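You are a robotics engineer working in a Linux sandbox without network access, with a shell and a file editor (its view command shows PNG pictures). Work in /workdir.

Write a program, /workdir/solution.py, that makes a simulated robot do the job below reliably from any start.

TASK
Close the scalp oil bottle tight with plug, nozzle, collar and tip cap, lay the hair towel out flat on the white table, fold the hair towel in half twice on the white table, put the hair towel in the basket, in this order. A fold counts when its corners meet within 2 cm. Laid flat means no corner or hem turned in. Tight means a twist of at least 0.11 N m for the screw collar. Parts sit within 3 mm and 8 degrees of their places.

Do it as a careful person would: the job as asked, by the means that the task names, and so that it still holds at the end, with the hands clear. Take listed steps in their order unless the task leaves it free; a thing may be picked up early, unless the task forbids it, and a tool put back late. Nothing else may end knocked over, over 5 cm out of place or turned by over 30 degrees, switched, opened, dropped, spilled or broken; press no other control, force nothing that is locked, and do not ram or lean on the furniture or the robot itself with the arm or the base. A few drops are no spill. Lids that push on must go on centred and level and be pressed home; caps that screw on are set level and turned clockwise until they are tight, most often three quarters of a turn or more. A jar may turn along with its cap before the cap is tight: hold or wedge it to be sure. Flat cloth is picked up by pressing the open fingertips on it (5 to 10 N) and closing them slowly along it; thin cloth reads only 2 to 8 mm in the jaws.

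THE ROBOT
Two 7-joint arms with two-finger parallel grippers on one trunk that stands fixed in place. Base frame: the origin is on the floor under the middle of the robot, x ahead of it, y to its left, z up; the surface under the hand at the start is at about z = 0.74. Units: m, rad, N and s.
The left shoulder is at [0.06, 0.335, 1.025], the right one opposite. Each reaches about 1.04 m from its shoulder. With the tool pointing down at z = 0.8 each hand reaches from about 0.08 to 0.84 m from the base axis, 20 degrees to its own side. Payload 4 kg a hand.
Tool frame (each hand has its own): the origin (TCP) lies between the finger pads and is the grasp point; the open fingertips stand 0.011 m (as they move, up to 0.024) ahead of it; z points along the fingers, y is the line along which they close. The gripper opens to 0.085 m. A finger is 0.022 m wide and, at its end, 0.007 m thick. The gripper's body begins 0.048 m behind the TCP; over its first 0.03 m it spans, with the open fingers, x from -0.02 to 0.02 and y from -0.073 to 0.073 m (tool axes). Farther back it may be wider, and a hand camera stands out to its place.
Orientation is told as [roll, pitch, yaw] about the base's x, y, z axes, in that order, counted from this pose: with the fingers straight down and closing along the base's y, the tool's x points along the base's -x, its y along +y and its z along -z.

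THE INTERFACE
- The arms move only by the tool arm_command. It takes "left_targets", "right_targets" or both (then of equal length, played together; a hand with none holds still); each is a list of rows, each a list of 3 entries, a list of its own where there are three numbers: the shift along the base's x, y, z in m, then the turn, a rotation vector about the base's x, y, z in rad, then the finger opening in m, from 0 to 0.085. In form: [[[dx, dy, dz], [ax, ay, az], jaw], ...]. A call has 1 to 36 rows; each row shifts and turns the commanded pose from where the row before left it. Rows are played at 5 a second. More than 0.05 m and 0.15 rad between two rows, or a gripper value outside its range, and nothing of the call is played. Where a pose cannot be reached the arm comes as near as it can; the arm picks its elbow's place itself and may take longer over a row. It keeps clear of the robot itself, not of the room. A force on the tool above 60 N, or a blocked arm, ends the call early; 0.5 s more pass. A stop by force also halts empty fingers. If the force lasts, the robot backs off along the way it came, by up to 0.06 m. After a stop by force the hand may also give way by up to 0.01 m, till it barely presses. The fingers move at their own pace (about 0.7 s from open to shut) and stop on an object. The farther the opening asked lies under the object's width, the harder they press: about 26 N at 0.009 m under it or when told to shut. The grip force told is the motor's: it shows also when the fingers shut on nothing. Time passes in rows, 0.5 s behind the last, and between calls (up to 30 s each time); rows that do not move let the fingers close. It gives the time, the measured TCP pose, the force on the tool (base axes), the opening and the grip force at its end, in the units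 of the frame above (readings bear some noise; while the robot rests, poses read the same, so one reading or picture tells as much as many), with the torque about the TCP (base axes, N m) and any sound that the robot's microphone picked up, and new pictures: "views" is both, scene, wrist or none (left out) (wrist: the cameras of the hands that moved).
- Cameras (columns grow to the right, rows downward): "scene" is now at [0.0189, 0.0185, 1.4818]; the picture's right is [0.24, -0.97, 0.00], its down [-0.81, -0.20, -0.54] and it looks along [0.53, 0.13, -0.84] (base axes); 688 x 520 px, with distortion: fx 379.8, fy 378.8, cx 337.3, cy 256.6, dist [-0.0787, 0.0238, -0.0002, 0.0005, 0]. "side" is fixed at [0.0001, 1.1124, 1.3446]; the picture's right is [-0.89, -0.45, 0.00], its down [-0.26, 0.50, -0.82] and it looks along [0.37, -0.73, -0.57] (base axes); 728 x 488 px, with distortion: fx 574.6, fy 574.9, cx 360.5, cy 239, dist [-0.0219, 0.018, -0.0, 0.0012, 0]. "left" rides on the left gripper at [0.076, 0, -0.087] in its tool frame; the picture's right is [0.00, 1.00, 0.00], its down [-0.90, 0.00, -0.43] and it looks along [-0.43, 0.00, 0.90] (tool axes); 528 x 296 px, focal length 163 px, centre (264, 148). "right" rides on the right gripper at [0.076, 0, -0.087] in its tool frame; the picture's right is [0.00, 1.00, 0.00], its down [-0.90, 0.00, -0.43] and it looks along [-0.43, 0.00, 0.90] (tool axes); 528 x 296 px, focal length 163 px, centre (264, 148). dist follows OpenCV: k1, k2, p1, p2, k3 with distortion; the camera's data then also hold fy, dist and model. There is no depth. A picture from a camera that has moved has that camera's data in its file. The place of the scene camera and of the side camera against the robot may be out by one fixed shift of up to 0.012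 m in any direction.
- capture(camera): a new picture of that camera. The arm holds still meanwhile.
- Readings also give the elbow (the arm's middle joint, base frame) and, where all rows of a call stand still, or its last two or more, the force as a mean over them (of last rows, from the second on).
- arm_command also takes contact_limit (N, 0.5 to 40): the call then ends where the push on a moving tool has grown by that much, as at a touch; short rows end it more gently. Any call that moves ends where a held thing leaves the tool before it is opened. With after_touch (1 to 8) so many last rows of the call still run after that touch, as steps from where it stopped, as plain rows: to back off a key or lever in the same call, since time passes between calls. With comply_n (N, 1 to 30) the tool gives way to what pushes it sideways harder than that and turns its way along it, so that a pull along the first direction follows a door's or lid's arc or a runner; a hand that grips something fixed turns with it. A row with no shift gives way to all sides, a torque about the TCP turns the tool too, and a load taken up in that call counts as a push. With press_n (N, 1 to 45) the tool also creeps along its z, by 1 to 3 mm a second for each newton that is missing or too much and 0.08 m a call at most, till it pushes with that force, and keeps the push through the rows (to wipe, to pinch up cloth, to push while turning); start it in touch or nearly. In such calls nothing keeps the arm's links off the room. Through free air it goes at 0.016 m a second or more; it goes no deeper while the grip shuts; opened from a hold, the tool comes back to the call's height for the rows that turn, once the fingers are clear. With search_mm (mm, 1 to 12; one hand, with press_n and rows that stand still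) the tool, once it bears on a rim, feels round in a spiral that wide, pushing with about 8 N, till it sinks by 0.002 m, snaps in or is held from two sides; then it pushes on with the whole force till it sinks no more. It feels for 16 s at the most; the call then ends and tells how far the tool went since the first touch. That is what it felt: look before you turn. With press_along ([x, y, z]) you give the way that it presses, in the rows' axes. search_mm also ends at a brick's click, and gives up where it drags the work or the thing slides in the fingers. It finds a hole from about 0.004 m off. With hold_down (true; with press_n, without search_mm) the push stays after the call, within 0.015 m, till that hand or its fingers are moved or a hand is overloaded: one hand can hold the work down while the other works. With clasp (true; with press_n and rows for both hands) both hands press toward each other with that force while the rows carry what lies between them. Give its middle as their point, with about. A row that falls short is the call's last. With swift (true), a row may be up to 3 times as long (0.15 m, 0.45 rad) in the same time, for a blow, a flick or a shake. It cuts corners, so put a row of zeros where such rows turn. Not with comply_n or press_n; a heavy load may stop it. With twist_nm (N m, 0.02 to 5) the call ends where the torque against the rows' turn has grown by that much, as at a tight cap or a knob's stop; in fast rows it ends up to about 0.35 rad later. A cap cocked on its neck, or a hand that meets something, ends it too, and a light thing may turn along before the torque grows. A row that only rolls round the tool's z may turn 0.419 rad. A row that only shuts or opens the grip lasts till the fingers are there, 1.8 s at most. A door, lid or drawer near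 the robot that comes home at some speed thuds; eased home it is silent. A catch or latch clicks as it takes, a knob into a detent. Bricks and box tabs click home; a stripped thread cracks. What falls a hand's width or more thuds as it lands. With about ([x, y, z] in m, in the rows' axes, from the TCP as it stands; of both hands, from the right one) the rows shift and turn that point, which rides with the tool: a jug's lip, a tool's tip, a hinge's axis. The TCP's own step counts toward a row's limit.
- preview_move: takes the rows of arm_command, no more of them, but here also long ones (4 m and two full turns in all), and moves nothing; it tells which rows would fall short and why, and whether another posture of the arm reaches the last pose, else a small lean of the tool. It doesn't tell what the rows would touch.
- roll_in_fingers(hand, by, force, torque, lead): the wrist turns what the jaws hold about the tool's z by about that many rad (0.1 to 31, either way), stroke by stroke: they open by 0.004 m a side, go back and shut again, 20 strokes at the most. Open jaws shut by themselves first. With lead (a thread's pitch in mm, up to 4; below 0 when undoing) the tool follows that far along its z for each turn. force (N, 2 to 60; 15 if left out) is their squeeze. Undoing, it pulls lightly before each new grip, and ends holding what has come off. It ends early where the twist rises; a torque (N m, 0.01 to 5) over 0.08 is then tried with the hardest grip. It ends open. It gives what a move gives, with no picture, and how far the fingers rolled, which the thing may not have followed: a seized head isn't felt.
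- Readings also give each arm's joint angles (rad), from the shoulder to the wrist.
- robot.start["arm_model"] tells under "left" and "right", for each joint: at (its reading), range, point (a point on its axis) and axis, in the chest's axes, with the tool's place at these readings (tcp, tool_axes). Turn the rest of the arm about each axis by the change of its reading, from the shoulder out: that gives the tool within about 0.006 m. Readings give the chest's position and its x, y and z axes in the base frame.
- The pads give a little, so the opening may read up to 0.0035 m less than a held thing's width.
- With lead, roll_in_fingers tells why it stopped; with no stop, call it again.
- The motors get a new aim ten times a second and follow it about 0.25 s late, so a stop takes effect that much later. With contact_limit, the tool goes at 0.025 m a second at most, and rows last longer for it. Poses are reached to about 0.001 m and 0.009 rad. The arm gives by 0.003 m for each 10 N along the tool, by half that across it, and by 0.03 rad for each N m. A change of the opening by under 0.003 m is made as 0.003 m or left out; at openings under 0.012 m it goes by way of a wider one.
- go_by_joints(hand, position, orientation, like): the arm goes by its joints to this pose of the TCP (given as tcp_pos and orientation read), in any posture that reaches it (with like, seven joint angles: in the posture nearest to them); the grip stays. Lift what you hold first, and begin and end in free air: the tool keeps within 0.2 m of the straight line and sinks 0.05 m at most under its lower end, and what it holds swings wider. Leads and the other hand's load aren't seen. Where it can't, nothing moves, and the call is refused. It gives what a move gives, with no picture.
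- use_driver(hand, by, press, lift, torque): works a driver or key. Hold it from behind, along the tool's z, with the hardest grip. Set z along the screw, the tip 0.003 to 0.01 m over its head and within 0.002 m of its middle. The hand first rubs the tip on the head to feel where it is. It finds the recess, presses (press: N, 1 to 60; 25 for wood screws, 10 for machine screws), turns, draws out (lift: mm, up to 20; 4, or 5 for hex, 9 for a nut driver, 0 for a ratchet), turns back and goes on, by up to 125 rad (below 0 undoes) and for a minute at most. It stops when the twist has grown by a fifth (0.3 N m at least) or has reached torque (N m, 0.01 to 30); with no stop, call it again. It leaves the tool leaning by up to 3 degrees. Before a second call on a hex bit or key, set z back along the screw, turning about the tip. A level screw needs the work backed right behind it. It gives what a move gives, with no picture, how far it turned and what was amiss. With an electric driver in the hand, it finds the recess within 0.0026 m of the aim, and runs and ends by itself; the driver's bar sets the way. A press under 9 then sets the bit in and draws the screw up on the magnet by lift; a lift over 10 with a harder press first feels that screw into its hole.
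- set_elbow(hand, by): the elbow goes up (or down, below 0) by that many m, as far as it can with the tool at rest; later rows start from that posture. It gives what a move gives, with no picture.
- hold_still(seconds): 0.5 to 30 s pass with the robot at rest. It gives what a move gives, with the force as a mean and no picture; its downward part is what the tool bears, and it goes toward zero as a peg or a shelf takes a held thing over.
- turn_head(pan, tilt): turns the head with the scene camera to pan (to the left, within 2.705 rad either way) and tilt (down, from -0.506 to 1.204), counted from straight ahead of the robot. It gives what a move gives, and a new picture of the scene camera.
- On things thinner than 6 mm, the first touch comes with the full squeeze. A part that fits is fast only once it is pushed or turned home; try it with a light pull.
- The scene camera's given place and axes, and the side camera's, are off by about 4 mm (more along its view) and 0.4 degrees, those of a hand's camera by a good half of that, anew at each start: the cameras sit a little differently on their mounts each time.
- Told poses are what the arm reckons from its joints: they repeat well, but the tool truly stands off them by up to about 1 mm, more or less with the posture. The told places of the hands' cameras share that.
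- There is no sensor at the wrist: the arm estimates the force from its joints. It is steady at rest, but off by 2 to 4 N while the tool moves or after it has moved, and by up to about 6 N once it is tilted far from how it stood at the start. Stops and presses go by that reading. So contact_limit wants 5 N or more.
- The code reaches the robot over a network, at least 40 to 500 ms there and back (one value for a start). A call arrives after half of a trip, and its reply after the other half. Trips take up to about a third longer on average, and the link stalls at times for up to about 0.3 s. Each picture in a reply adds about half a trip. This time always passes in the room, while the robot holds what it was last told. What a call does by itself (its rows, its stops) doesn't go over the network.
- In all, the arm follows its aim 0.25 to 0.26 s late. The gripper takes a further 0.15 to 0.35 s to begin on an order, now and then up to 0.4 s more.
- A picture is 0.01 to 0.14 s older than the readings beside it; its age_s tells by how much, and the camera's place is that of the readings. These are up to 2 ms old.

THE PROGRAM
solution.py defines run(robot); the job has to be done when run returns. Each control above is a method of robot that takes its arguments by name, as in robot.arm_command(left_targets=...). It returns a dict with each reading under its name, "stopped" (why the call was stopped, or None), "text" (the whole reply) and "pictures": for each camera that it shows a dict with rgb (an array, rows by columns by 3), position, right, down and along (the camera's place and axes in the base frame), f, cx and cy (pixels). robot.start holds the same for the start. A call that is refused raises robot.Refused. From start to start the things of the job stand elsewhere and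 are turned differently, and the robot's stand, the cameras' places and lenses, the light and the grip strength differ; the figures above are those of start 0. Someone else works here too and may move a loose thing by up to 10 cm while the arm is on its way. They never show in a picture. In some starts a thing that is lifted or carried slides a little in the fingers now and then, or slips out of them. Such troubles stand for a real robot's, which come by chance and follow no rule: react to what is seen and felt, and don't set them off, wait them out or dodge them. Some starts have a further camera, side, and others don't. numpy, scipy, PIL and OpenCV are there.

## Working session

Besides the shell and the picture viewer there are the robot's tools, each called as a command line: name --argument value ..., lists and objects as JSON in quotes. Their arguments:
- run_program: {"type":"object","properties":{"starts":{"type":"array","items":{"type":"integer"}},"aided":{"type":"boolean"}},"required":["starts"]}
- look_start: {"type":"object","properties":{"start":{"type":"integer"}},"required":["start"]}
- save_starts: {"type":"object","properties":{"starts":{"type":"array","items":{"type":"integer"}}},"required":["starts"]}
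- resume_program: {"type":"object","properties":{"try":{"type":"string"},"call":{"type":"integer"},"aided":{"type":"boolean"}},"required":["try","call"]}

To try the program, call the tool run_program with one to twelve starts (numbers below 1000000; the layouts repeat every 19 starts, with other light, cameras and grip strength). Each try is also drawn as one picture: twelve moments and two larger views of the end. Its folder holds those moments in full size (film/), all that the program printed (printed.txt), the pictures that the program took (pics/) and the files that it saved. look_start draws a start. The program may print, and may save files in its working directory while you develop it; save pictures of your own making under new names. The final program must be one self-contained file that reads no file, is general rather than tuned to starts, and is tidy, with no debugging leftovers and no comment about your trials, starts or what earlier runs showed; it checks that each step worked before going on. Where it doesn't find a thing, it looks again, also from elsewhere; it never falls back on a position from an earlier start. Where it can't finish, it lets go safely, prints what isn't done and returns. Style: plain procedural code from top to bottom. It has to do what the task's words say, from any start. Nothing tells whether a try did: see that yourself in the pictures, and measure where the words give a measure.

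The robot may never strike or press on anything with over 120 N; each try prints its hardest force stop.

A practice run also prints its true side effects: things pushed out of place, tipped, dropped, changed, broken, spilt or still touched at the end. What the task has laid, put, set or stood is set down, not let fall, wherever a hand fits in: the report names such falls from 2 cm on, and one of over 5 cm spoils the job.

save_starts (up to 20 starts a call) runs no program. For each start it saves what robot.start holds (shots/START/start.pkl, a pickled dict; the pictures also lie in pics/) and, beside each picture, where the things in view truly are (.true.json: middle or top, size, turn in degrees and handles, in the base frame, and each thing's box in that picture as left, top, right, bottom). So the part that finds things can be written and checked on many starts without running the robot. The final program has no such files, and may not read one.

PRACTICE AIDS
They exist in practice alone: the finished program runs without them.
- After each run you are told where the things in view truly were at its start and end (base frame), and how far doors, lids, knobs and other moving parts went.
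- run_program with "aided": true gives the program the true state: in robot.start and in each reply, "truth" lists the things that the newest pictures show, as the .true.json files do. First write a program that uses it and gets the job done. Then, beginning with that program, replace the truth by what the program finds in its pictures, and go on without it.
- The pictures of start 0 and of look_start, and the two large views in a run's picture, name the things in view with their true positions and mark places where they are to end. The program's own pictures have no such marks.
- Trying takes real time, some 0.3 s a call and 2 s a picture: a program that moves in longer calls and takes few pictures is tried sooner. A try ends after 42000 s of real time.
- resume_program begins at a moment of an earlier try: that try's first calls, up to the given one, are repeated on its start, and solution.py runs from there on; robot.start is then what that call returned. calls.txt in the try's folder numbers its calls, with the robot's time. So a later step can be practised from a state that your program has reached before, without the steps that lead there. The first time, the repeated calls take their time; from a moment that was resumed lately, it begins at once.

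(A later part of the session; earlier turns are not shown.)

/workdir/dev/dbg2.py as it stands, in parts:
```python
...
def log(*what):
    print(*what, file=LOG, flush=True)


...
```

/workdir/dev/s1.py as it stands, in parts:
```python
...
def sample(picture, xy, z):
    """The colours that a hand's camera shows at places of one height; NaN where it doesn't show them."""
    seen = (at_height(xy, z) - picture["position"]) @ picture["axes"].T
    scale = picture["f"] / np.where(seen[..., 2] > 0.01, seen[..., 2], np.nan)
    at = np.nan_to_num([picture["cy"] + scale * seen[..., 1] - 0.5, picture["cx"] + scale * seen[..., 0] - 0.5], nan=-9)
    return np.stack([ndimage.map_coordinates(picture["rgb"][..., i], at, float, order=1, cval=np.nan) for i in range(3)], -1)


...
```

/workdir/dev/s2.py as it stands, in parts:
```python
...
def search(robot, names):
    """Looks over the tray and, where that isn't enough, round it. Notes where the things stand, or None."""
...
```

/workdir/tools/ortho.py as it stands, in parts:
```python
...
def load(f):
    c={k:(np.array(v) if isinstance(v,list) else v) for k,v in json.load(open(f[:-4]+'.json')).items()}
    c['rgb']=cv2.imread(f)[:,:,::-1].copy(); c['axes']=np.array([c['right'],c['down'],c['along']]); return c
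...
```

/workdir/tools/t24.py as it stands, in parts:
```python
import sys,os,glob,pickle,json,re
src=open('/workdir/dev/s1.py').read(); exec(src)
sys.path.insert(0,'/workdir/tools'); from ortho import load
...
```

run_program --starts '[40,29,23,43,20,38,45,49,52,54,55,56]' --aided true

```text
start 40: the program ran to its end; ended at 525 s after 186 calls; force stops 0; side effects: none; picture: runs/041_start40/film.png
truly, at the start (base frame, m): scalp oil bottle middle [0.469, 0.514, 0.794], turned -94.0 degrees; nozzle middle [0.397, 0.489, 0.763], turned -94.0 degrees; drip plug middle [0.401, 0.547, 0.753], turned -94.0 degrees; screw collar middle [0.335, 0.495, 0.753], turned -94.0 degrees; tip cap middle [0.341, 0.551, 0.752], turned -94.0 degrees; hair towel middle [0.479, 0.214, 0.766], its own corners [[0.546, 0.286, 0.743], [0.477, 0.228, 0.743], [0.348, 0.289, 0.743], [0.523, 0.166, 0.783]], 20% lying open; white table top [0.615, 0.222, 0.74], turned 90.0 degrees; towel basket top [0.445, -0.138, 0.744], turned -90.0 degrees; basket middle [0.445, -0.138, 0.762], turned -90.0 degrees; small yellow tray middle [0.409, 0.518, 0.745], turned -94.0 degrees; yellow t-shirt middle [0.672, 0.483, 0.772], its own corners (two of the hem, then the upper outer ends) [[0.751, 0.487, 0.741], [0.679, 0.479, 0.741], [0.623, 0.581, 0.741], [0.727, 0.406, 0.741]], the middle of its top edge [0.588, 0.506, 0.745], 21% lying open; mini blender base middle [0.689, -0.053, 0.782], turned -90.0 degrees
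truly, at the end (base frame, m): scalp oil bottle middle [0.467, 0.515, 0.794], turned -95.0 degrees; nozzle middle [0.467, 0.514, 0.865], turned 175.0 degrees; drip plug middle [0.467, 0.515, 0.844], turned -153.0 degrees; screw collar middle [0.467, 0.515, 0.843], turned -163.0 degrees; tip cap middle [0.467, 0.514, 0.883], turned -93.0 degrees; hair towel middle [0.44, -0.14, 0.757], its own corners [[0.327, -0.075, 0.763], [0.33, -0.08, 0.751], [0.324, -0.092, 0.747], [0.322, -0.093, 0.763]], 28% lying open; white table top [0.615, 0.222, 0.74], turned 90.0 degrees; towel basket top [0.445, -0.138, 0.744], turned -90.0 degrees; small yellow tray middle [0.409, 0.518, 0.745], turned -94.0 degrees; yellow t-shirt middle [0.672, 0.483, 0.772], its own corners (two of the hem, then the upper outer ends) [[0.751, 0.487, 0.741], [0.679, 0.479, 0.741], [0.623, 0.581, 0.741], [0.727, 0.406, 0.741]], the middle of its top edge [0.588, 0.506, 0.745], 21% lying open; basket middle [0.445, -0.138, 0.762], turned -90.0 degrees; mini blender base middle [0.689, -0.053, 0.782], turned -90.0 degrees
The job is done.

start 29: the program ran to its end; ended at 530 s after 187 calls; force stops 0; side effects: none; picture: runs/041_start29/film.png
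truly, at the start (base frame, m): scalp oil bottle middle [0.5, 0.528, 0.794], turned -98.0 degrees; nozzle middle [0.427, 0.508, 0.763], turned -98.0 degrees; drip plug middle [0.435, 0.566, 0.753], turned -98.0 degrees; screw collar middle [0.366, 0.519, 0.753], turned -98.0 degrees; tip cap middle [0.375, 0.574, 0.752], turned -98.0 degrees; hair towel middle [0.529, 0.214, 0.766], its own corners [[0.596, 0.286, 0.743], [0.527, 0.228, 0.743], [0.398, 0.289, 0.743], [0.573, 0.166, 0.783]], 20% lying open; white table top [0.665, 0.222, 0.74], turned 90.0 degrees; towel basket top [0.495, -0.138, 0.744], turned -90.0 degrees; basket middle [0.495, -0.138, 0.762], turned -90.0 degrees; small yellow tray middle [0.441, 0.537, 0.745], turned -98.0 degrees; mini blender base middle [0.739, -0.053, 0.782], turned -90.0 degrees
truly, at the end (base frame, m): scalp oil bottle middle [0.499, 0.53, 0.794], turned -99.0 degrees; nozzle middle [0.499, 0.53, 0.865], turned -167.0 degrees; drip plug middle [0.499, 0.53, 0.844], turned -156.0 degrees; screw collar middle [0.499, 0.53, 0.843], turned 68.0 degrees; tip cap middle [0.499, 0.53, 0.883], turned -98.0 degrees; hair towel middle [0.499, -0.147, 0.755], its own corners [[0.397, -0.071, 0.762], [0.392, -0.064, 0.75], [0.385, -0.079, 0.747], [0.393, -0.092, 0.764]], 28% lying open; white table top [0.665, 0.222, 0.74], turned 90.0 degrees; towel basket top [0.495, -0.138, 0.744], turned -90.0 degrees; small yellow tray middle [0.441, 0.537, 0.745], turned -98.0 degrees; basket middle [0.495, -0.138, 0.762], turned -90.0 degrees; yellow t-shirt middle [0.722, 0.483, 0.772], its own corners (two of the hem, then the upper outer ends) [[0.801, 0.488, 0.741], [0.729, 0.479, 0.741], [0.673, 0.581, 0.741], [0.777, 0.406, 0.741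]], the middle of its top edge [0.638, 0.506, 0.745], 21% lying open; mini blender base middle [0.739, -0.053, 0.782], turned -90.0 degrees
The job is done.

start 23: the program ran to its end; ended at 550 s after 187 calls; force stops 0; side effects: none; picture: runs/041_start23/film.png
truly, at the start (base frame, m): scalp oil bottle middle [0.518, 0.526, 0.794], turned -94.0 degrees; nozzle middle [0.446, 0.501, 0.763], turned -94.0 degrees; drip plug middle [0.451, 0.559, 0.753], turned -94.0 degrees; screw collar middle [0.385, 0.508, 0.753], turned -94.0 degrees; tip cap middle [0.391, 0.564, 0.752], turned -94.0 degrees; hair towel middle [0.529, 0.214, 0.766], its own corners [[0.596, 0.286, 0.743], [0.527, 0.228, 0.743], [0.398, 0.289, 0.743], [0.573, 0.166, 0.783]], 20% lying open; white table top [0.665, 0.222, 0.74], turned 90.0 degrees; towel basket top [0.495, -0.138, 0.744], turned -90.0 degrees; basket middle [0.495, -0.138, 0.762], turned -90.0 degrees; small yellow tray middle [0.459, 0.53, 0.745], turned -94.0 degrees
truly, at the end (base frame, m): scalp oil bottle middle [0.519, 0.526, 0.794], turned -101.0 degrees; nozzle middle [0.519, 0.526, 0.865], turned -159.0 degrees; drip plug middle [0.519, 0.526, 0.844], turned -159.0 degrees; screw collar middle [0.519, 0.526, 0.843], turned 129.0 degrees; tip cap middle [0.519, 0.526, 0.883], turned -92.0 degrees; hair towel middle [0.5, -0.143, 0.757], its own corners [[0.401, -0.063, 0.761], [0.401, -0.057, 0.752], [0.402, -0.07, 0.747], [0.397, -0.086, 0.766]], 27% lying open; white table top [0.665, 0.222, 0.74], turned 90.0 degrees; towel basket top [0.495, -0.138, 0.744], turned -90.0 degrees; small yellow tray middle [0.458, 0.53, 0.745], turned -94.0 degrees; basket middle [0.495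, -0.138, 0.762], turned -90.0 degrees; yellow t-shirt middle [0.722, 0.483, 0.772], its own corners (two of the hem, then the upper outer ends) [[0.801, 0.488, 0.741], [0.729, 0.479, 0.741], [0.673, 0.581, 0.741], [0.777, 0.406, 0.741]], the middle of its top edge [0.638, 0.506, 0.745], 21% lying open; mini blender base middle [0.739, -0.053, 0.782], turned -90.0 degrees
The job is done.

start 43: the program ran to its end; ended at 518 s after 187 calls; force stops 0; side effects: none; picture: runs/041_start43/film.png
truly, at the start (base frame, m): scalp oil bottle middle [0.56, 0.626, 0.794], turned -64.0 degrees; nozzle middle [0.51, 0.569, 0.763], turned -64.0 degrees; drip plug middle [0.485, 0.621, 0.753], turned -64.0 degrees; screw collar middle [0.453, 0.544, 0.753], turned -64.0 degrees; tip cap middle [0.431, 0.595, 0.752], turned -64.0 degrees; hair towel middle [0.579, 0.264, 0.766], its own corners [[0.646, 0.336, 0.743], [0.577, 0.278, 0.743], [0.448, 0.339, 0.743], [0.623, 0.216, 0.783]], 20% lying open; white table top [0.715, 0.272, 0.74], turned 90.0 degrees; towel basket top [0.545, -0.088, 0.744], turned -90.0 degrees; basket middle [0.545, -0.088, 0.762], turned -90.0 degrees; small yellow tray middle [0.506, 0.6, 0.745], turned -64.0 degrees; mini blender base middle [0.789, -0.003, 0.782], turned -90.0 degrees
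truly, at the end (base frame, m): scalp oil bottle middle [0.56, 0.624, 0.794], turned -62.0 degrees; nozzle middle [0.56, 0.624, 0.865], turned -67.0 degrees; drip plug middle [0.56, 0.624, 0.844], turned -73.0 degrees; screw collar middle [0.56, 0.624, 0.843], turned -131.0 degrees; tip cap middle [0.56, 0.624, 0.883], turned -67.0 degrees; hair towel middle [0.554, -0.094, 0.757], its own corners [[0.459, -0.009, 0.756], [0.46, -0.01, 0.749], [0.47, -0.022, 0.747], [0.447, -0.017, 0.755]], 27% lying open; white table top [0.715, 0.272, 0.74], turned 90.0 degrees; towel basket top [0.545, -0.088, 0.744], turned -90.0 degrees; small yellow tray middle [0.506, 0.6, 0.745], turned -64.0 degrees; basket middle [0.545, -0.088, 0.762], turned -90.0 degrees; mini blender base middle [0.789, -0.003, 0.782], turned -90.0 degrees; yellow t-shirt middle [0.772, 0.533, 0.772], its own corners (two of the hem, then the upper outer ends) [[0.851, 0.537, 0.741], [0.779, 0.529, 0.741], [0.723, 0.631, 0.741], [0.827, 0.456, 0.741]], the middle of its top edge [0.688, 0.556, 0.745], 21% lying open
The job is done.

start 20: the program ran to its end; ended at 588 s after 188 calls; force stops 0; side effects: none; picture: runs/041_start20/film.png
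truly, at the start (base frame, m): scalp oil bottle middle [0.496, 0.366, 0.794], turned -94.0 degrees; nozzle middle [0.424, 0.341, 0.763], turned -94.0 degrees; drip plug middle [0.428, 0.399, 0.753], turned -94.0 degrees; screw collar middle [0.362, 0.348, 0.753], turned -94.0 degrees; tip cap middle [0.368, 0.403, 0.752], turned -94.0 degrees; hair towel middle [0.529, 0.064, 0.766], its own corners [[0.596, 0.136, 0.743], [0.527, 0.078, 0.743], [0.398, 0.139, 0.743], [0.573, 0.016, 0.783]], 20% lying open; white table top [0.665, 0.072, 0.74], turned 90.0 degrees; towel basket top [0.495, -0.288, 0.744], turned -90.0 degrees; small yellow tray middle [0.436, 0.371, 0.745], turned -94.0 degrees; basket middle [0.495, -0.288, 0.762], turned -90.0 degrees; yellow t-shirt middle [0.722, 0.333, 0.772], its own corners (two of the hem, then the upper outer ends) [[0.801, 0.337, 0.741], [0.729, 0.329, 0.741], [0.673, 0.431, 0.741], [0.777, 0.256, 0.741]], the middle of its top edge [0.638, 0.356, 0.745], 21% lying open
truly, at the end (base frame, m): scalp oil bottle middle [0.496, 0.368, 0.794], turned -94.0 degrees; nozzle middle [0.496, 0.368, 0.865], turned -162.0 degrees; drip plug middle [0.496, 0.368, 0.844], turned -164.0 degrees; screw collar middle [0.496, 0.368, 0.843], turned 117.0 degrees; tip cap middle [0.496, 0.368, 0.883], turned -96.0 degrees; hair towel middle [0.492, -0.295, 0.756], its own corners [[0.385, -0.224, 0.764], [0.386, -0.216, 0.75], [0.394, -0.229, 0.747], [0.384, -0.24, 0.764]], 28% lying open; white table top [0.665, 0.072, 0.74], turned 90.0 degrees; towel basket top [0.495, -0.288, 0.744], turned -90.0 degrees; small yellow tray middle [0.436, 0.371, 0.745], turned -94.0 degrees; basket middle [0.495, -0.288, 0.762], turned -90.0 degrees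; yellow t-shirt middle [0.722, 0.333, 0.772], its own corners (two of the hem, then the upper outer ends) [[0.801, 0.337, 0.741], [0.729, 0.329, 0.741], [0.673, 0.431, 0.741], [0.777, 0.256, 0.741]], the middle of its top edge [0.638, 0.356, 0.745], 21% lying open; mini blender base middle [0.739, -0.203, 0.782], turned -90.0 degrees
The job is done.

start 38: the program ran to its end; ended at 608 s after 188 calls; force stops 0; side effects: none; picture: runs/041_start38/film.png
truly, at the start (base frame, m): scalp oil bottle middle [0.564, 0.478, 0.794], turned -93.0 degrees; nozzle middle [0.492, 0.452, 0.763], turned -93.0 degrees; drip plug middle [0.496, 0.51, 0.753], turned -93.0 degrees; screw collar middle [0.43, 0.457, 0.753], turned -93.0 degrees; tip cap middle [0.436, 0.513, 0.752], turned -93.0 degrees; hair towel middle [0.529, 0.164, 0.766], its own corners [[0.596, 0.236, 0.743], [0.527, 0.178, 0.743], [0.398, 0.239, 0.743], [0.573, 0.116, 0.783]], 20% lying open; white table top [0.665, 0.172, 0.74], turned 90.0 degrees; towel basket top [0.495, -0.188, 0.744], turned -90.0 degrees; small yellow tray middle [0.504, 0.481, 0.745], turned -93.0 degrees; basket middle [0.495, -0.188, 0.762], turned -90.0 degrees; yellow t-shirt middle [0.722, 0.433, 0.772], its own corners (two of the hem, then the upper outer ends) [[0.801, 0.438, 0.741], [0.729, 0.429, 0.741], [0.673, 0.531, 0.741], [0.777, 0.356, 0.741]], the middle of its top edge [0.638, 0.456, 0.745], 21% lying open
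truly, at the end (base frame, m): scalp oil bottle middle [0.565, 0.478, 0.794], turned -94.0 degrees; nozzle middle [0.565, 0.479, 0.865], turned -94.0 degrees; drip plug middle [0.565, 0.478, 0.844], turned 22.0 degrees; screw collar middle [0.565, 0.478, 0.843], turned -152.0 degrees; tip cap middle [0.565, 0.479, 0.883], turned -95.0 degrees; hair towel middle [0.498, -0.191, 0.757], its own corners [[0.398, -0.11, 0.76], [0.397, -0.113, 0.748], [0.411, -0.124, 0.747], [0.4, -0.123, 0.77]], 27% lying open; white table top [0.665, 0.172, 0.74], turned 90.0 degrees; towel basket top [0.495, -0.188, 0.744], turned -90.0 degrees; small yellow tray middle [0.504, 0.481, 0.745], turned -93.0 degrees; basket middle [0.495, -0.188, 0.762], turned -90.0 degrees; yellow t-shirt middle [0.722, 0.433, 0.772], its own corners (two of the hem, then the upper outer ends) [[0.801, 0.438, 0.741], [0.729, 0.429, 0.741], [0.673, 0.531, 0.741], [0.777, 0.356, 0.741]], the middle of its top edge [0.638, 0.456, 0.745], 21% lying open; mini blender base middle [0.739, -0.103, 0.782], turned -90.0 degrees
The job is done.

start 45: the program ran to its end; ended at 629 s after 194 calls; force stops 0; side effects: none; picture: runs/041_start45/film.png
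truly, at the start (base frame, m): scalp oil bottle middle [0.492, 0.481, 0.794], turned -86.0 degrees; nozzle middle [0.424, 0.446, 0.763], turned -86.0 degrees; drip plug middle [0.42, 0.504, 0.753], turned -86.0 degrees; screw collar middle [0.362, 0.443, 0.753], turned -86.0 degrees; tip cap middle [0.36, 0.499, 0.752], turned -86.0 degrees; hair towel middle [0.479, 0.164, 0.766], its own corners [[0.546, 0.236, 0.743], [0.477, 0.178, 0.743], [0.348, 0.239, 0.743], [0.523, 0.116, 0.783]], 20% lying open; white table top [0.615, 0.172, 0.74], turned 90.0 degrees; towel basket top [0.445, -0.188, 0.744], turned -90.0 degrees; small yellow tray middle [0.432, 0.476, 0.745], turned -86.0 degrees; yellow t-shirt middle [0.672, 0.433, 0.772], its own corners (two of the hem, then the upper outer ends) [[0.751, 0.437, 0.741], [0.679, 0.429, 0.741], [0.623, 0.531, 0.741], [0.727, 0.356, 0.741]], the middle of its top edge [0.588, 0.456, 0.745], 21% lying open; basket middle [0.445, -0.188, 0.762], turned -90.0 degrees; mini blender base middle [0.689, -0.103, 0.782], turned -90.0 degrees
truly, at the end (base frame, m): scalp oil bottle middle [0.492, 0.481, 0.794], turned -85.0 degrees; nozzle middle [0.492, 0.482, 0.865], turned -160.0 degrees; drip plug middle [0.492, 0.481, 0.844], turned -155.0 degrees; screw collar middle [0.492, 0.481, 0.843], turned 176.0 degrees; tip cap middle [0.492, 0.482, 0.883], turned -89.0 degrees; hair towel middle [0.449, -0.192, 0.755], its own corners [[0.349, -0.112, 0.761], [0.342, -0.112, 0.75], [0.338, -0.126, 0.747], [0.343, -0.132, 0.765]], 27% lying open; white table top [0.615, 0.172, 0.74], turned 90.0 degrees; towel basket top [0.445, -0.188, 0.744], turned -90.0 degrees; small yellow tray middle [0.432, 0.476, 0.745], turned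 -86.0 degrees; yellow t-shirt middle [0.672, 0.433, 0.772], its own corners (two of the hem, then the upper outer ends) [[0.751, 0.437, 0.741], [0.679, 0.429, 0.741], [0.623, 0.531, 0.741], [0.727, 0.356, 0.741]], the middle of its top edge [0.588, 0.456, 0.745], 21% lying open; basket middle [0.445, -0.188, 0.762], turned -90.0 degrees; mini blender base middle [0.689, -0.103, 0.782], turned -90.0 degrees
The job is done.

start 49: the program ran to its end; ended at 655 s after 224 calls; force stops 0; side effects: none; picture: runs/041_start49/film.png
truly, at the start (base frame, m): scalp oil bottle middle [0.508, 0.348, 0.794], turned -103.0 degrees; nozzle middle [0.433, 0.334, 0.763], turned -103.0 degrees; drip plug middle [0.445, 0.39, 0.753], turned -103.0 degrees; screw collar middle [0.373, 0.349, 0.753], turned -103.0 degrees; tip cap middle [0.387, 0.403, 0.752], turned -103.0 degrees; hair towel middle [0.529, 0.064, 0.766], its own corners [[0.596, 0.136, 0.743], [0.527, 0.078, 0.743], [0.398, 0.139, 0.743], [0.573, 0.016, 0.783]], 20% lying open; white table top [0.665, 0.072, 0.74], turned 90.0 degrees; towel basket top [0.495, -0.288, 0.744], turned -90.0 degrees; small yellow tray middle [0.449, 0.361, 0.745], turned -103.0 degrees; basket middle [0.495, -0.288, 0.762], turned -90.0 degrees
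truly, at the end (base frame, m): scalp oil bottle middle [0.507, 0.349, 0.794], turned -117.0 degrees; nozzle middle [0.507, 0.349, 0.865], turned -178.0 degrees; drip plug middle [0.507, 0.349, 0.844], turned 3.0 degrees; screw collar middle [0.507, 0.349, 0.843], turned 108.0 degrees; tip cap middle [0.507, 0.349, 0.883], turned -108.0 degrees; hair towel middle [0.496, -0.292, 0.756], its own corners [[0.393, -0.215, 0.756], [0.393, -0.214, 0.75], [0.384, -0.234, 0.747], [0.378, -0.24, 0.76]], 27% lying open; white table top [0.665, 0.072, 0.74], turned 90.0 degrees; towel basket top [0.495, -0.288, 0.744], turned -90.0 degrees; small yellow tray middle [0.45, 0.365, 0.745], turned -103.0 degrees; basket middle [0.495, -0.288, 0.762], turned -90.0 degrees; yellow t-shirt middle [0.722, 0.333, 0.772], its own corners (two of the hem, then the upper outer ends) [[0.801, 0.337, 0.741], [0.729, 0.329, 0.741], [0.673, 0.431, 0.741], [0.777, 0.256, 0.741]], the middle of its top edge [0.638, 0.356, 0.745], 21% lying open; mini blender base middle [0.739, -0.203, 0.782], turned -90.0 degrees
The job is done.

start 52: the program ran to its end; ended at 568 s after 186 calls; force stops 0; side effects: none; picture: runs/041_start52/film.png
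truly, at the start (base frame, m): scalp oil bottle middle [0.64, 0.533, 0.794], turned -86.0 degrees; nozzle middle [0.572, 0.497, 0.763], turned -86.0 degrees; drip plug middle [0.568, 0.555, 0.753], turned -86.0 degrees; screw collar middle [0.51, 0.495, 0.753], turned -86.0 degrees; tip cap middle [0.508, 0.551, 0.752], turned -86.0 degrees; hair towel middle [0.629, 0.214, 0.766], its own corners [[0.696, 0.286, 0.743], [0.627, 0.228, 0.743], [0.498, 0.289, 0.743], [0.673, 0.166, 0.783]], 20% lying open; white table top [0.765, 0.222, 0.74], turned 90.0 degrees; towel basket top [0.595, -0.138, 0.744], turned -90.0 degrees; small yellow tray middle [0.58, 0.528, 0.745], turned -86.0 degrees; basket middle [0.595, -0.138, 0.762], turned -90.0 degrees
truly, at the end (base frame, m): scalp oil bottle middle [0.64, 0.533, 0.794], turned -86.0 degrees; nozzle middle [0.641, 0.532, 0.865], turned -177.0 degrees; drip plug middle [0.64, 0.533, 0.844], turned -165.0 degrees; screw collar middle [0.64, 0.533, 0.843], turned -164.0 degrees; tip cap middle [0.641, 0.532, 0.883], turned -85.0 degrees; hair towel middle [0.598, -0.142, 0.756], its own corners [[0.493, -0.068, 0.757], [0.49, -0.068, 0.748], [0.483, -0.087, 0.747], [0.486, -0.088, 0.764]], 28% lying open; white table top [0.765, 0.222, 0.74], turned 90.0 degrees; towel basket top [0.595, -0.138, 0.744], turned -90.0 degrees; small yellow tray middle [0.58, 0.528, 0.745], turned -86.0 degrees; basket middle [0.595, -0.138, 0.762], turned -90.0 degrees; mini blender base middle [0.839, -0.053, 0.782], turned -90.0 degrees; yellow t-shirt middle [0.822, 0.483, 0.772], its own corners (two of the hem, then the upper outer ends) [[0.901, 0.487, 0.741], [0.829, 0.479, 0.741], [0.773, 0.581, 0.741], [0.877, 0.406, 0.741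]], the middle of its top edge [0.738, 0.506, 0.745], 21% lying open
The job is done.

start 54: the program ran to its end; ended at 537 s after 193 calls; force stops 0; side effects: none; picture: runs/041_start54/film.png
truly, at the start (base frame, m): scalp oil bottle middle [0.516, 0.475, 0.794], turned -85.0 degrees; nozzle middle [0.449, 0.439, 0.763], turned -85.0 degrees; drip plug middle [0.444, 0.497, 0.753], turned -85.0 degrees; screw collar middle [0.387, 0.436, 0.753], turned -85.0 degrees; tip cap middle [0.384, 0.491, 0.752], turned -85.0 degrees; hair towel middle [0.529, 0.164, 0.766], its own corners [[0.596, 0.236, 0.743], [0.527, 0.178, 0.743], [0.398, 0.239, 0.743], [0.573, 0.116, 0.783]], 20% lying open; white table top [0.665, 0.172, 0.74], turned 90.0 degrees; towel basket top [0.495, -0.188, 0.744], turned -90.0 degrees; small yellow tray middle [0.456, 0.47, 0.745], turned -85.0 degrees; basket middle [0.495, -0.188, 0.762], turned -90.0 degrees
truly, at the end (base frame, m): scalp oil bottle middle [0.515, 0.475, 0.794], turned -85.0 degrees; nozzle middle [0.516, 0.475, 0.865], turned -177.0 degrees; drip plug middle [0.515, 0.475, 0.844], turned 23.0 degrees; screw collar middle [0.515, 0.475, 0.843], turned -164.0 degrees; tip cap middle [0.516, 0.475, 0.883], turned -98.0 degrees; hair towel middle [0.5, -0.187, 0.757], its own corners [[0.398, -0.114, 0.76], [0.398, -0.113, 0.752], [0.387, -0.129, 0.747], [0.385, -0.137, 0.762]], 27% lying open; white table top [0.665, 0.172, 0.74], turned 90.0 degrees; towel basket top [0.495, -0.188, 0.744], turned -90.0 degrees; small yellow tray middle [0.456, 0.47, 0.745], turned -85.0 degrees; basket middle [0.495, -0.188, 0.762], turned -90.0 degrees; yellow t-shirt middle [0.722, 0.433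, 0.772], its own corners (two of the hem, then the upper outer ends) [[0.801, 0.438, 0.741], [0.729, 0.429, 0.741], [0.673, 0.531, 0.741], [0.777, 0.356, 0.741]], the middle of its top edge [0.638, 0.456, 0.745], 21% lying open; mini blender base middle [0.739, -0.103, 0.782], turned -90.0 degrees
The job is done.

start 55: the program ran to its end; ended at 590 s after 206 calls; force stops 0; side effects: none; picture: runs/041_start55/film.png
truly, at the start (base frame, m): scalp oil bottle middle [0.614, 0.529, 0.794], turned -92.0 degrees; nozzle middle [0.543, 0.501, 0.763], turned -92.0 degrees; drip plug middle [0.544, 0.559, 0.753], turned -92.0 degrees; screw collar middle [0.481, 0.505, 0.753], turned -92.0 degrees; tip cap middle [0.484, 0.561, 0.752], turned -92.0 degrees; hair towel middle [0.629, 0.214, 0.766], its own corners [[0.696, 0.286, 0.743], [0.627, 0.228, 0.743], [0.498, 0.289, 0.743], [0.673, 0.166, 0.783]], 20% lying open; towel basket top [0.595, -0.138, 0.744], turned -90.0 degrees; basket middle [0.595, -0.138, 0.762], turned -90.0 degrees; small yellow tray middle [0.554, 0.531, 0.745], turned -92.0 degrees
truly, at the end (base frame, m): scalp oil bottle middle [0.613, 0.53, 0.794], turned -90.0 degrees; nozzle middle [0.613, 0.53, 0.865], turned -170.0 degrees; drip plug middle [0.613, 0.53, 0.844], turned 17.0 degrees; screw collar middle [0.613, 0.53, 0.843], turned -169.0 degrees; tip cap middle [0.613, 0.53, 0.883], turned -97.0 degrees; hair towel middle [0.601, -0.146, 0.757], its own corners [[0.506, -0.06, 0.757], [0.507, -0.057, 0.751], [0.51, -0.075, 0.747], [0.507, -0.062, 0.763]], 27% lying open; white table top [0.765, 0.222, 0.74], turned 90.0 degrees; towel basket top [0.595, -0.138, 0.744], turned -90.0 degrees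; small yellow tray middle [0.554, 0.531, 0.745], turned -92.0 degrees; basket middle [0.595, -0.138, 0.762], turned -90.0 degrees; mini blender base middle [0.839, -0.053, 0.782], turned -90.0 degrees; yellow t-shirt middle [0.822, 0.483, 0.772], its own corners (two of the hem, then the upper outer ends) [[0.901, 0.487, 0.741], [0.829, 0.479, 0.741], [0.773, 0.581, 0.741], [0.877, 0.406, 0.741]], the middle of its top edge [0.738, 0.506, 0.745], 21% lying open
The job is done.

start 56: the program ran to its end; ended at 553 s after 193 calls; force stops 0; side effects: none; picture: runs/041_start56/film.png
truly, at the start (base frame, m): scalp oil bottle middle [0.552, 0.437, 0.794], turned -80.0 degrees; nozzle middle [0.488, 0.395, 0.763], turned -80.0 degrees; drip plug middle [0.478, 0.452, 0.753], turned -80.0 degrees; screw collar middle [0.427, 0.386, 0.753], turned -80.0 degrees; tip cap middle [0.419, 0.441, 0.752], turned -80.0 degrees; hair towel middle [0.529, 0.114, 0.766], its own corners [[0.596, 0.186, 0.743], [0.527, 0.128, 0.743], [0.398, 0.189, 0.743], [0.573, 0.066, 0.783]], 20% lying open; white table top [0.665, 0.122, 0.74], turned 90.0 degrees; towel basket top [0.495, -0.238, 0.744], turned -90.0 degrees; small yellow tray middle [0.493, 0.426, 0.745], turned -80.0 degrees; basket middle [0.495, -0.238, 0.762], turned -90.0 degrees; yellow t-shirt middle [0.722, 0.383, 0.772], its own corners (two of the hem, then the upper outer ends) [[0.801, 0.387, 0.741], [0.729, 0.379, 0.741], [0.673, 0.481, 0.741], [0.777, 0.306, 0.741]], the middle of its top edge [0.638, 0.406, 0.745], 21% lying open
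truly, at the end (base frame, m): scalp oil bottle middle [0.549, 0.434, 0.794], turned -81.0 degrees; nozzle middle [0.549, 0.434, 0.865], turned -171.0 degrees; drip plug middle [0.549, 0.434, 0.844], turned -77.0 degrees; screw collar middle [0.549, 0.434, 0.843], turned -98.0 degrees; tip cap middle [0.549, 0.434, 0.883], turned -80.0 degrees; hair towel middle [0.499, -0.246, 0.758], its own corners [[0.395, -0.165, 0.758], [0.396, -0.169, 0.752], [0.406, -0.179, 0.747], [0.387, -0.189, 0.759]], 26% lying open; white table top [0.665, 0.122, 0.74], turned 90.0 degrees; towel basket top [0.495, -0.238, 0.744], turned -90.0 degrees; small yellow tray middle [0.493, 0.426, 0.745], turned -80.0 degrees; basket middle [0.495, -0.238, 0.762], turned -90.0 degrees; yellow t-shirt middle [0.722, 0.383, 0.772], its own corners (two of the hem, then the upper outer ends) [[0.801, 0.387, 0.741], [0.729, 0.379, 0.741], [0.673, 0.481, 0.741], [0.777, 0.306, 0.741]], the middle of its top edge [0.638, 0.406, 0.745], 21% lying open; mini blender base middle [0.739, -0.153, 0.782], turned -90.0 degrees
The job is done.
```

```bash
cd /workdir; cat > tools/folds.py <<'E'
import sys,re,glob,json,numpy as np
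for d in sorted(glob.glob('runs/%s_start*'%sys.argv[1]),key=lambda s:int(s.split('start')[1])):
    L=open(d+'/log.txt').read().split('\n'); acts=[]; last=None; out=[]; order=None
    def f2(tag):
        c=last[order][:,:2]; c=c-c[0]
        out.append('%s x%s y%s=%d'%(tag,c[1:,0].tolist(),c[1:,1].tolist(),round(np.linalg.norm(c[:,None]-c,axis=2).max())))
    for i,l in enumerate(L):
        m=re.search(r'(look \d+|END|close \w+) [\d.]+ (\[\[.*?\]\]) ([\d.]+)',l)
        if m: last=np.array(json.loads(m.group(2)))
        if l.startswith('ACTION'): acts.append({'tip':'T','diagonal':'D'}.get(l.split()[1]) or ('N' if l.split()[2]=='0.0' else 'L')+('' if l.split()[3]=='True' else '?'))
        if l.startswith('MISSED'): acts.append('miss')
        if l.startswith('RECOVER'): acts.append('rec')
        if l.startswith('FLAT') and last is not None:
            acts.append('FLAT@%.0f'%float(l.split()[1]))
            mid=last.mean(0); key=[(p[1]>mid[1],p[0]>mid[0]) for p in last]
            order=[key.index(k) for k in ((True,True),(True,False),(False,False),(False,True))]
        if l.startswith('FOLD'): acts.append(l[3:5]+re.sub(r'\s+',',',L[i+1][9:].replace('0.','')))
        if last is None or order is None: continue
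        if l.startswith('FOLD1'):
            c=last[order]; out.append('F1 L%s R%s'%((c[1]-c[0])[:2].tolist(),(c[2]-c[3])[:2].tolist()))
        if l.startswith('FOLD2'): f2('F2')
        if m and m.group(1).startswith('close') and m.group(1)!='close 0': f2('n'+m.group(1)[6:])
        if 'in basket? (' in l and '-0.0' in l: f2('END')
    print(d.split('start')[1],'k'+L[0][6:8],' '.join(acts)); print('      ',' | '.join(out).replace(', ',','))
E
python3 tools/folds.py 041; grep -h "^nudge 1" runs/041_start*/log.txt | cut -c1-130; grep -h "^peek" runs/041_start*/log.txt | python3 -c "
import sys,re
for l in sys.stdin:
    m=re.search(r'\[(.*)\] (\d+)',l)
    if m:
        v=[float(x) for x in m.group(1).split()]
        if max(map(abs,v))>2.3 or int(m.group(2))>3: print(l.strip())
"; grep -E "left the tool" runs/041_start*/log.txt | cut -c1-120
```

```text
20 k5 T D N? L FLAT@441 D1[225,297,222,305],006 D2[229,142,226,16,],0064
       F1 L[1,14] R[-7,12] | F2 x[1,4,6] y[14,6,-9]=24 | n1 x[1,3,5] y[13,5,-10]=23 | n2 x[1,3,4] y[14,6,-9]=23 | n3 x[0,3,5] y[13,5,-9]=23 | END x[-8,-9,-10] y[13,5,-11]=24
23 k0 T D N? L FLAT@417 D1[225,298,22,307],0051 D2[228,145,231,159],006
       F1 L[1,12] R[-4,15] | F2 x[2,7,3] y[12,7,-17]=29 | n1 x[2,7,2] y[12,8,-17]=29 | n2 x[2,6,3] y[12,8,-16]=28 | n3 x[1,6,4] y[12,8,-16]=28 | END x[-1,-1,-5] y[13,7,-16]=29
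29 k2 T D N? L FLAT@396 D1[225,298,222,306],0038 D2[232,142,224,161],0067
       F1 L[0,11] R[-4,13] | F2 x[-2,0,3] y[11,2,-17]=28 | n1 x[-1,0,3] y[11,2,-17]=28 | n2 x[0,1,4] y[11,2,-17]=28 | n3 x[-1,1,4] y[11,3,-16]=27 | END x[7,12,8] y[15,8,-13]=28
38 k3 T D N? L FLAT@457 D1[224,296,219,306],0074 D2[231,151,223,157],009
       F1 L[0,15] R[-6,15] | F2 x[-2,-2,3] y[15,15,5]=15 | n1 x[-1,-1,4] y[15,15,5]=15 | n2 x[0,-1,4] y[15,16,6]=16 | n3 x[-1,-2,3] y[15,16,4]=16 | END x[-14,-13,-11] y[11,14,1]=19
40 k1 T D N? L FLAT@391 D1[221,298,223,299],0043 D2[234,154,224,163],009
       F1 L[-2,5] R[1,10] | F2 x[-3,-6,-3] y[5,13,-4]=17 | n1 x[-3,-6,-5] y[5,13,-4]=17 | n2 x[-3,-6,-5] y[5,14,-3]=17 | n3 x[-2,-6,-4] y[5,13,-3]=16 | END x[6,3,-2] y[12,17,-1]=19
43 k0 T D N? L FLAT@385 D1[222,297,222,308],0043 D2[234,149,225,154],0056
       F1 L[0,14] R[0,17] | F2 x[0,7,7] y[15,18,12]=19 | n1 x[0,7,7] y[14,18,13]=19 | n2 x[0,7,6] y[14,17,13]=18 | n3 x[-1,6,7] y[15,19,12]=20 | END x[-10,-11,-23] y[12,13,5]=24
45 k2 T D N? L FLAT@471 D1[221,298,223,306],0047 D2[23,147,225,157],008
       F1 L[-3,10] R[6,13] | F2 x[-3,1,3] y[10,9,-12]=23 | n1 x[-3,0,-1] y[10,9,-10]=20 | n2 x[-2,1,0] y[11,9,-10]=21 | n3 x[-3,0,0] y[10,9,-10]=20 | END x[4,11,5] y[14,14,-6]=21
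49 k4 T D T D N? L FLAT@521 D1[227,298,22,305],006 D2[228,147,23,157],0071
       F1 L[-1,17] R[-4,14] | F2 x[-1,-1,-1] y[16,15,-4]=20 | n1 x[-1,0,-1] y[16,15,-4]=20 | n2 x[-1,0,-1] y[17,15,-3]=20 | n3 x[-2,-1,-1] y[17,15,-3]=20 | END x[9,9,-6] y[20,19,-6]=30
52 k1 T D N? L FLAT@422 D1[223,296,22,304],0039 D2[23,145,225,157],0073
       F1 L[0,11] R[-3,13] | F2 x[-1,-1,5] y[12,11,-7]=20 | n1 x[-1,-1,4] y[12,11,-7]=20 | n2 x[0,0,5] y[12,11,-6]=19 | n3 x[-2,-1,5] y[12,11,-6]=19 | END x[7,10,3] y[19,19,-1]=21
54 k2 T D N? L FLAT@401 D1[225,297,218,305],0051 D2[231,154,222,157],0099
       F1 L[-2,14] R[-5,14] | F2 x[-3,-3,2] y[14,13,-2]=17 | n1 x[-2,-3,1] y[13,12,-3]=16 | n2 x[-2,-3,0] y[14,13,-2]=16 | n3 x[-3,-3,0] y[14,12,-3]=17 | END x[11,11,-2] y[16,15,-8]=27
55 k0 T D N? T D N FLAT@458 D1[226,296,218,309],0074 D2[234,149,225,155],008
       F1 L[1,13] R[-7,18] | F2 x[1,1,11] y[13,12,10]=15 | n1 x[2,2,11] y[13,12,10]=15 | n2 x[2,2,9] y[13,12,10]=13 | n3 x[0,1,7] y[13,12,10]=13 | END x[-3,-4,-3] y[18,15,13]=18
56 k3 T D N? L FLAT@415 D1[221,299,224,303],0049 D2[233,154,226,159],0085
       F1 L[-4,9] R[-1,10] | F2 x[-4,-5,-5] y[9,15,-3]=18 | n1 x[-3,-4,-5] y[9,16,-2]=18 | n2 x[-4,-5,-6] y[9,15,-2]=17 | n3 x[-4,-6,-6] y[8,15,-3]=18 | END x[-10,-11,-19] y[10,14,-10]=25
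nudge 1 h 0.012 k 5 t 527.1 r 3799 r [0.3937, 0.127, 0.7777, -1.566, 0.005, 0.004] F [-1.4, -0.6, 4.4] w 0.0 24.2
nudge 1 h 0.020 k 0 t 496.3 r 3726 r [0.4058, 0.3095, 0.7839, -1.691, 0.0645, -0.0078] F [0.5, 2.8, 2.8] w 0.0 21.0
nudge 1 h 0.012 k 2 t 475.6 r 3501 r [0.3852, 0.3001, 0.7783, -1.571, 0.001, -0.0] F [-1.5, 1.2, 4.0] w 0.0 31.5
nudge 1 h 0.020 k 3 t 546.2 r 3974 r [0.3875, 0.2223, 0.7834, -1.571, -0.0, -0.001] F [-0.2, 4.3, 1.9] w 0.0 29.5
nudge 1 h 0.016 k 1 t 469.6 r 3792 r [0.3171, 0.2992, 0.7809, -1.569, 0.005, 0.003] F [1.1, -1.4, 2.2] w 0.0 31.3
nudge 1 h 0.020 k 0 t 459.4 r 3591 r [0.4359, 0.3533, 0.7838, -1.8243, 0.2064, -0.0565] F [0.2, -0.2, 0.5] w 0.0 21.8
nudge 1 h 0.012 k 2 t 561.6 r 3975 r [0.3353, 0.2477, 0.7778, -1.569, -0.004, -0.0] F [0.3, -1.2, 4.2] w 0.0 21.9
nudge 1 h 0.016 k 4 t 600.9 r 4619 r [0.3962, 0.1271, 0.7809, -1.573, 0.002, -0.004] F [2.8, 0.5, 3.9] w 0.0 30.0
nudge 1 h 0.016 k 1 t 506.7 r 3936 r [0.4798, 0.2956, 0.7802, -1.8199, 0.1391, -0.0333] F [0.9, 0.2, 2.1] w 0.0 32.4
nudge 1 h 0.012 k 2 t 478.4 r 3770 r [0.3801, 0.2446, 0.779, -1.571, 0.0, 0.004] F [-1.7, -0.3, 3.9] w 0.0 26.2
nudge 1 h 0.020 k 0 t 534.0 r 4456 r [0.489, 0.3075, 0.7837, -1.8194, 0.1871, -0.0516] F [-3.2, -1.2, 2.8] w 0.0 22.0
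nudge 1 h 0.020 k 3 t 497.9 r 3795 r [0.3704, 0.1664, 0.7833, -1.569, -0.002, 0.006] F [-1.3, -0.7, 1.3] w 0.0 31.8
peek brought plug 54.7 0.0112 [ 0.  -0.1 -2.8] 0
peek brought nozzle 93.2 0.0163 [ 0.1  0.3 -2.4] 0
peek brought cap 190.1 0.013 [-0.1  0.1 -2.5] 0
peek brought collar 94.9 0.0293 [ 0.2 -1.7  3.2] 0
peek brought plug 72.4 0.0108 [-0.3  0.3 -4.6] 0
peek carried closed bottle 258.2 0.0232 [-30.1 -46.7 -18.1] 0
peek brought collar 114.4 0.0289 [-0.1  0.1  3.6] 0
runs/041_start49/log.txt:STOP 258.2 stopped in row 8 (left hand): the held thing left the tool; the commanded pose is no
```

```bash
cd /workdir; cat > tools/t30.py <<'E'
import sys,re,glob,json,numpy as np
for d in sorted(glob.glob('runs/%s_start*'%sys.argv[1]),key=lambda s:int(s.split('start')[1])):
    L=open(d+'/log.txt').read().split('\n'); last=None; order=None; stage=0; o=d.split('start')[1]
    for i,l in enumerate(L):
        m=re.search(r'(look \d+|carried|close \w+) [\d.]+ (\[\[.*?\]\]) ([\d.]+) top ([\d.]+)',l)
        if m: last=np.array(json.loads(m.group(2))); top=m.group(4)
        if l.startswith('FLAT'):
            mid=last.mean(0); key=[(p[1]>mid[1],p[0]>mid[0]) for p in last]
            order=[key.index(k) for k in ((True,True),(True,False),(False,False),(False,True))]
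        if l.startswith('FOLD1'): stage=1; c1=last[order]; o+=' pre%d'%(c1[2,1]-c1[3,1])
        if stage==1:
            if l.startswith('pinched'):
                h,p,w=re.search(r' ([lr]) (\[.*?\]) F .* w ([\d.]+)',l).groups(); p=np.array(json.loads(p))
                if h=='r': o+=' | r pinch dx%d dy%d z%d yaw%.2f lean%.2f,%.2f w%.1f'%(1000*p[0]-c1[3,0],1000*p[1]-c1[3,1],1000*p[2],p[3],p[4],p[5],1000*float(w))
                else: o+=' lw%.1f'%(1000*float(w))
            if l.startswith('carry'): r=np.array(json.loads(re.findall(r'\((\[.*?\])',l)[1]))[:3]*1000
            if m and m.group(1)=='carried':
                c=last[order]; o+=' | L3%s L4%s dL1 %d'%((c[2]-r).astype(int).tolist(),(c[3]-r).astype(int).tolist(),c[0,1]-c1[0,1])
            if l.startswith('FOLD2'):
                c=last[order]; o+=' | tcp%d y%s z%s'%(r[1]-c[0,1],(c[1:,1]-c[0,1]).tolist(),(c[1:,2]-740).tolist()); stage=2
    print(o.replace(', ',','))
E
python3 tools/t30.py 041; python3 tools/t30.py 040
```

```text
20 pre12 lw8.5 | r pinch dx22 dy48 z768 yaw-0.02 lean0.05,-0.01 w7.5 | L3[-22,-2,9] L4[-16,-1,-9] dL1 -4 | tcp-45 y[14,6,-9] z[8,21,22]
23 pre15 lw9.1 | r pinch dx27 dy50 z769 yaw-0.02 lean0.05,-0.01 w8.0 | L3[-17,-1,13] L4[-20,-2,-6] dL1 -4 | tcp-46 y[12,7,-17] z[8,17,22]
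29 pre13 lw8.4 | r pinch dx27 dy51 z769 yaw0.00 lean0.05,0.00 w8.0 | L3[-23,-4,10] L4[-16,-3,-10] dL1 -2 | tcp-45 y[11,2,-17] z[9,19,20]
38 pre15 lw7.6 | r pinch dx25 dy49 z769 yaw-0.01 lean0.05,-0.01 w8.4 | L3[-24,-4,10] L4[-17,-4,-19] dL1 -11 | tcp-45 y[15,15,5] z[7,15,25]
40 pre10 lw7.9 | r pinch dx25 dy51 z769 yaw-0.00 lean0.06,0.00 w7.9 | L3[-17,-7,-8] L4[-19,-1,-15] dL1 -10 | tcp-49 y[5,13,-4] z[9,20,20]
43 pre17 lw14.3 | r pinch dx30 dy52 z770 yaw0.01 lean0.06,-0.01 w8.4 | L3[-21,-2,11] L4[-15,-3,-8] dL1 -8 | tcp-45 y[15,18,12] z[8,15,21]
45 pre13 lw9.0 | r pinch dx29 dy49 z769 yaw-0.01 lean0.05,-0.01 w5.9 | L3[-20,-1,10] L4[-18,-2,-7] dL1 -3 | tcp-44 y[10,9,-12] z[9,17,21]
49 pre14 lw8.4 | r pinch dx28 dy50 z769 yaw-0.03 lean0.05,-0.01 w7.6 | L3[-25,3,12] L4[-16,-1,1] dL1 -4 | tcp-42 y[16,15,-4] z[8,14,21]
52 pre13 lw9.2 | r pinch dx28 dy49 z769 yaw0.00 lean0.06,-0.01 w5.9 | L3[-23,-1,13] L4[-6,-1,0] dL1 -10 | tcp-45 y[12,11,-7] z[9,15,21]
54 pre14 lw8.8 | r pinch dx24 dy49 z769 yaw-0.00 lean0.05,-0.01 w7.6 | L3[-15,1,10] L4[-8,-1,-7] dL1 -12 | tcp-40 y[14,13,-2] z[9,17,21]
55 pre18 lw11.8 | r pinch dx25 dy51 z769 yaw0.01 lean0.06,-0.01 w8.1 | L3[-25,1,12] L4[-19,-3,-13] dL1 -7 | tcp-42 y[13,12,10] z[9,14,24]
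56 pre10 lw8.0 | r pinch dx28 dy50 z768 yaw-0.01 lean0.06,-0.00 w6.7 | L3[-22,0,12] L4[-17,-2,-4] dL1 -5 | tcp-50 y[9,15,-3] z[10,16,20]
20 pre17 lw8.5 | r pinch dx11 dy49 z768 yaw-0.02 lean0.05,-0.00 w5.6 | L3[-23,1,12] L4[-1,0,-8] dL1 -4 | tcp-44 y[13,10,-3] z[7,15,21]
23 pre13 lw15.6 | r pinch dx16 dy51 z769 yaw0.00 lean0.05,-0.00 w7.6 | L3[-23,1,13] L4[-1,-1,10] dL1 -2 | tcp-46 y[13,8,0] z[8,17,21]
29 pre15 lw8.0 | r pinch dx26 dy49 z769 yaw0.01 lean0.06,-0.00 w7.6 | L3[-25,-5,11] L4[-16,-1,-12] dL1 -4 | tcp-45 y[13,6,-8] z[9,18,21]
38 pre14 lw9.6 | r pinch dx18 dy51 z769 yaw-0.04 lean0.06,-0.01 w6.4 | L3[-25,-1,10] L4[-4,-1,-6] dL1 -9 | tcp-49 y[11,6,-9] z[8,19,22] pre15 lw9.6 | r pinch dx15 dy51 z769 yaw-0.04 lean0.06,-0.01 w6.0 | L3[-23,-1,12] L4[0,-1,-2] dL1 -9 | tcp-45 y[12,11,-3] z[9,18,23]
40
43 pre14 lw9.7 | r pinch dx28 dy52 z771 yaw-0.01 lean0.05,-0.01 w7.9 | L3[-26,-4,11] L4[-23,-3,-20] dL1 -8 | tcp-43 y[11,19,6] z[7,16,25]
45 pre13 lw9.7 | r pinch dx27 dy50 z769 yaw-0.01 lean0.05,0.00 w5.9 | L3[-24,-2,12] L4[-17,-1,-8] dL1 -2 | tcp-47 y[13,3,-15] z[8,16,20]
46 pre16 lw8.0 | r pinch dx30 dy50 z769 yaw-0.03 lean0.06,-0.01 w6.8 | L3[-33,-2,9] L4[-13,-2,-7] dL1 -16 | tcp-41 y[13,13,1] z[8,17,21]
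47 pre16 lw10.3 | r pinch dx17 dy50 z769 yaw-0.03 lean0.05,-0.01 w6.8 | L3[-27,-3,10] L4[-5,-1,-7] dL1 -9 | tcp-44 y[16,9,2] z[5,19,23]
49 pre13 lw7.6 | r pinch dx28 dy49 z769 yaw-0.04 lean0.05,-0.01 w7.6 | L3[-26,2,12] L4[-21,-2,-4] dL1 -4 | tcp-43 y[9,8,-11] z[7,16,20]
52 pre15 lw8.4 | r pinch dx22 dy52 z769 yaw-0.03 lean0.05,-0.02 w7.6 | L3[-24,-2,11] L4[-7,-1,-11] dL1 -10 | tcp-50 y[11,13,-4] z[6,13,23]
53 pre13 lw15.2 | r pinch dx17 dy50 z768 yaw-0.02 lean0.06,-0.00 w6.7 | L3[-23,-1,13] L4[-2,-1,-2] dL1 -1 | tcp-46 y[14,15,0] z[7,13,21]
```

```bash
cd /workdir; python3 - <<'E'
import numpy as np,cv2,glob
from scipy import ndimage
exec(open('dev/s1.py').read())
ims=[]
for s in (23,29,20,45,49,52,54,56,40,38,43,55):
    z=np.load('runs/041_start%d/close_0.npz'%s,allow_pickle=True); p={k:z[k] for k in z}; p['rgb']=p['rgb'].astype(float)
    c=p['corners']; mid=c[:,:2].mean(0)+[.06,-.04]
    st=np.arange(-.085,.085,.0005)
    xy=np.stack(np.meshgrid(mid[0]+st,mid[1]-st[20:-60],indexing='xy'),-1)
    im=np.nan_to_num(sample(p,xy,.76)); im=(im*1.5).clip(0,255).astype(np.uint8)[...,::-1].copy()
    for q in c:
        q2=p['position']+(q-p['position'])*(.76-p['position'][2])/(q[2]-p['position'][2])
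        cv2.circle(im,(int((q2[0]-mid[0]+.085)/.0005),int((mid[1]-q2[1]-st[20])/.0005)),2,(0,0,255),-1)
    cv2.putText(im,str(s),(3,14),0,.5,(0,0,255),1); ims.append(im)
cv2.imwrite('v/a.png',np.vstack([np.hstack(ims[i:i+4]) for i in (0,4,8)]))
E
```

```text
(no output)
```

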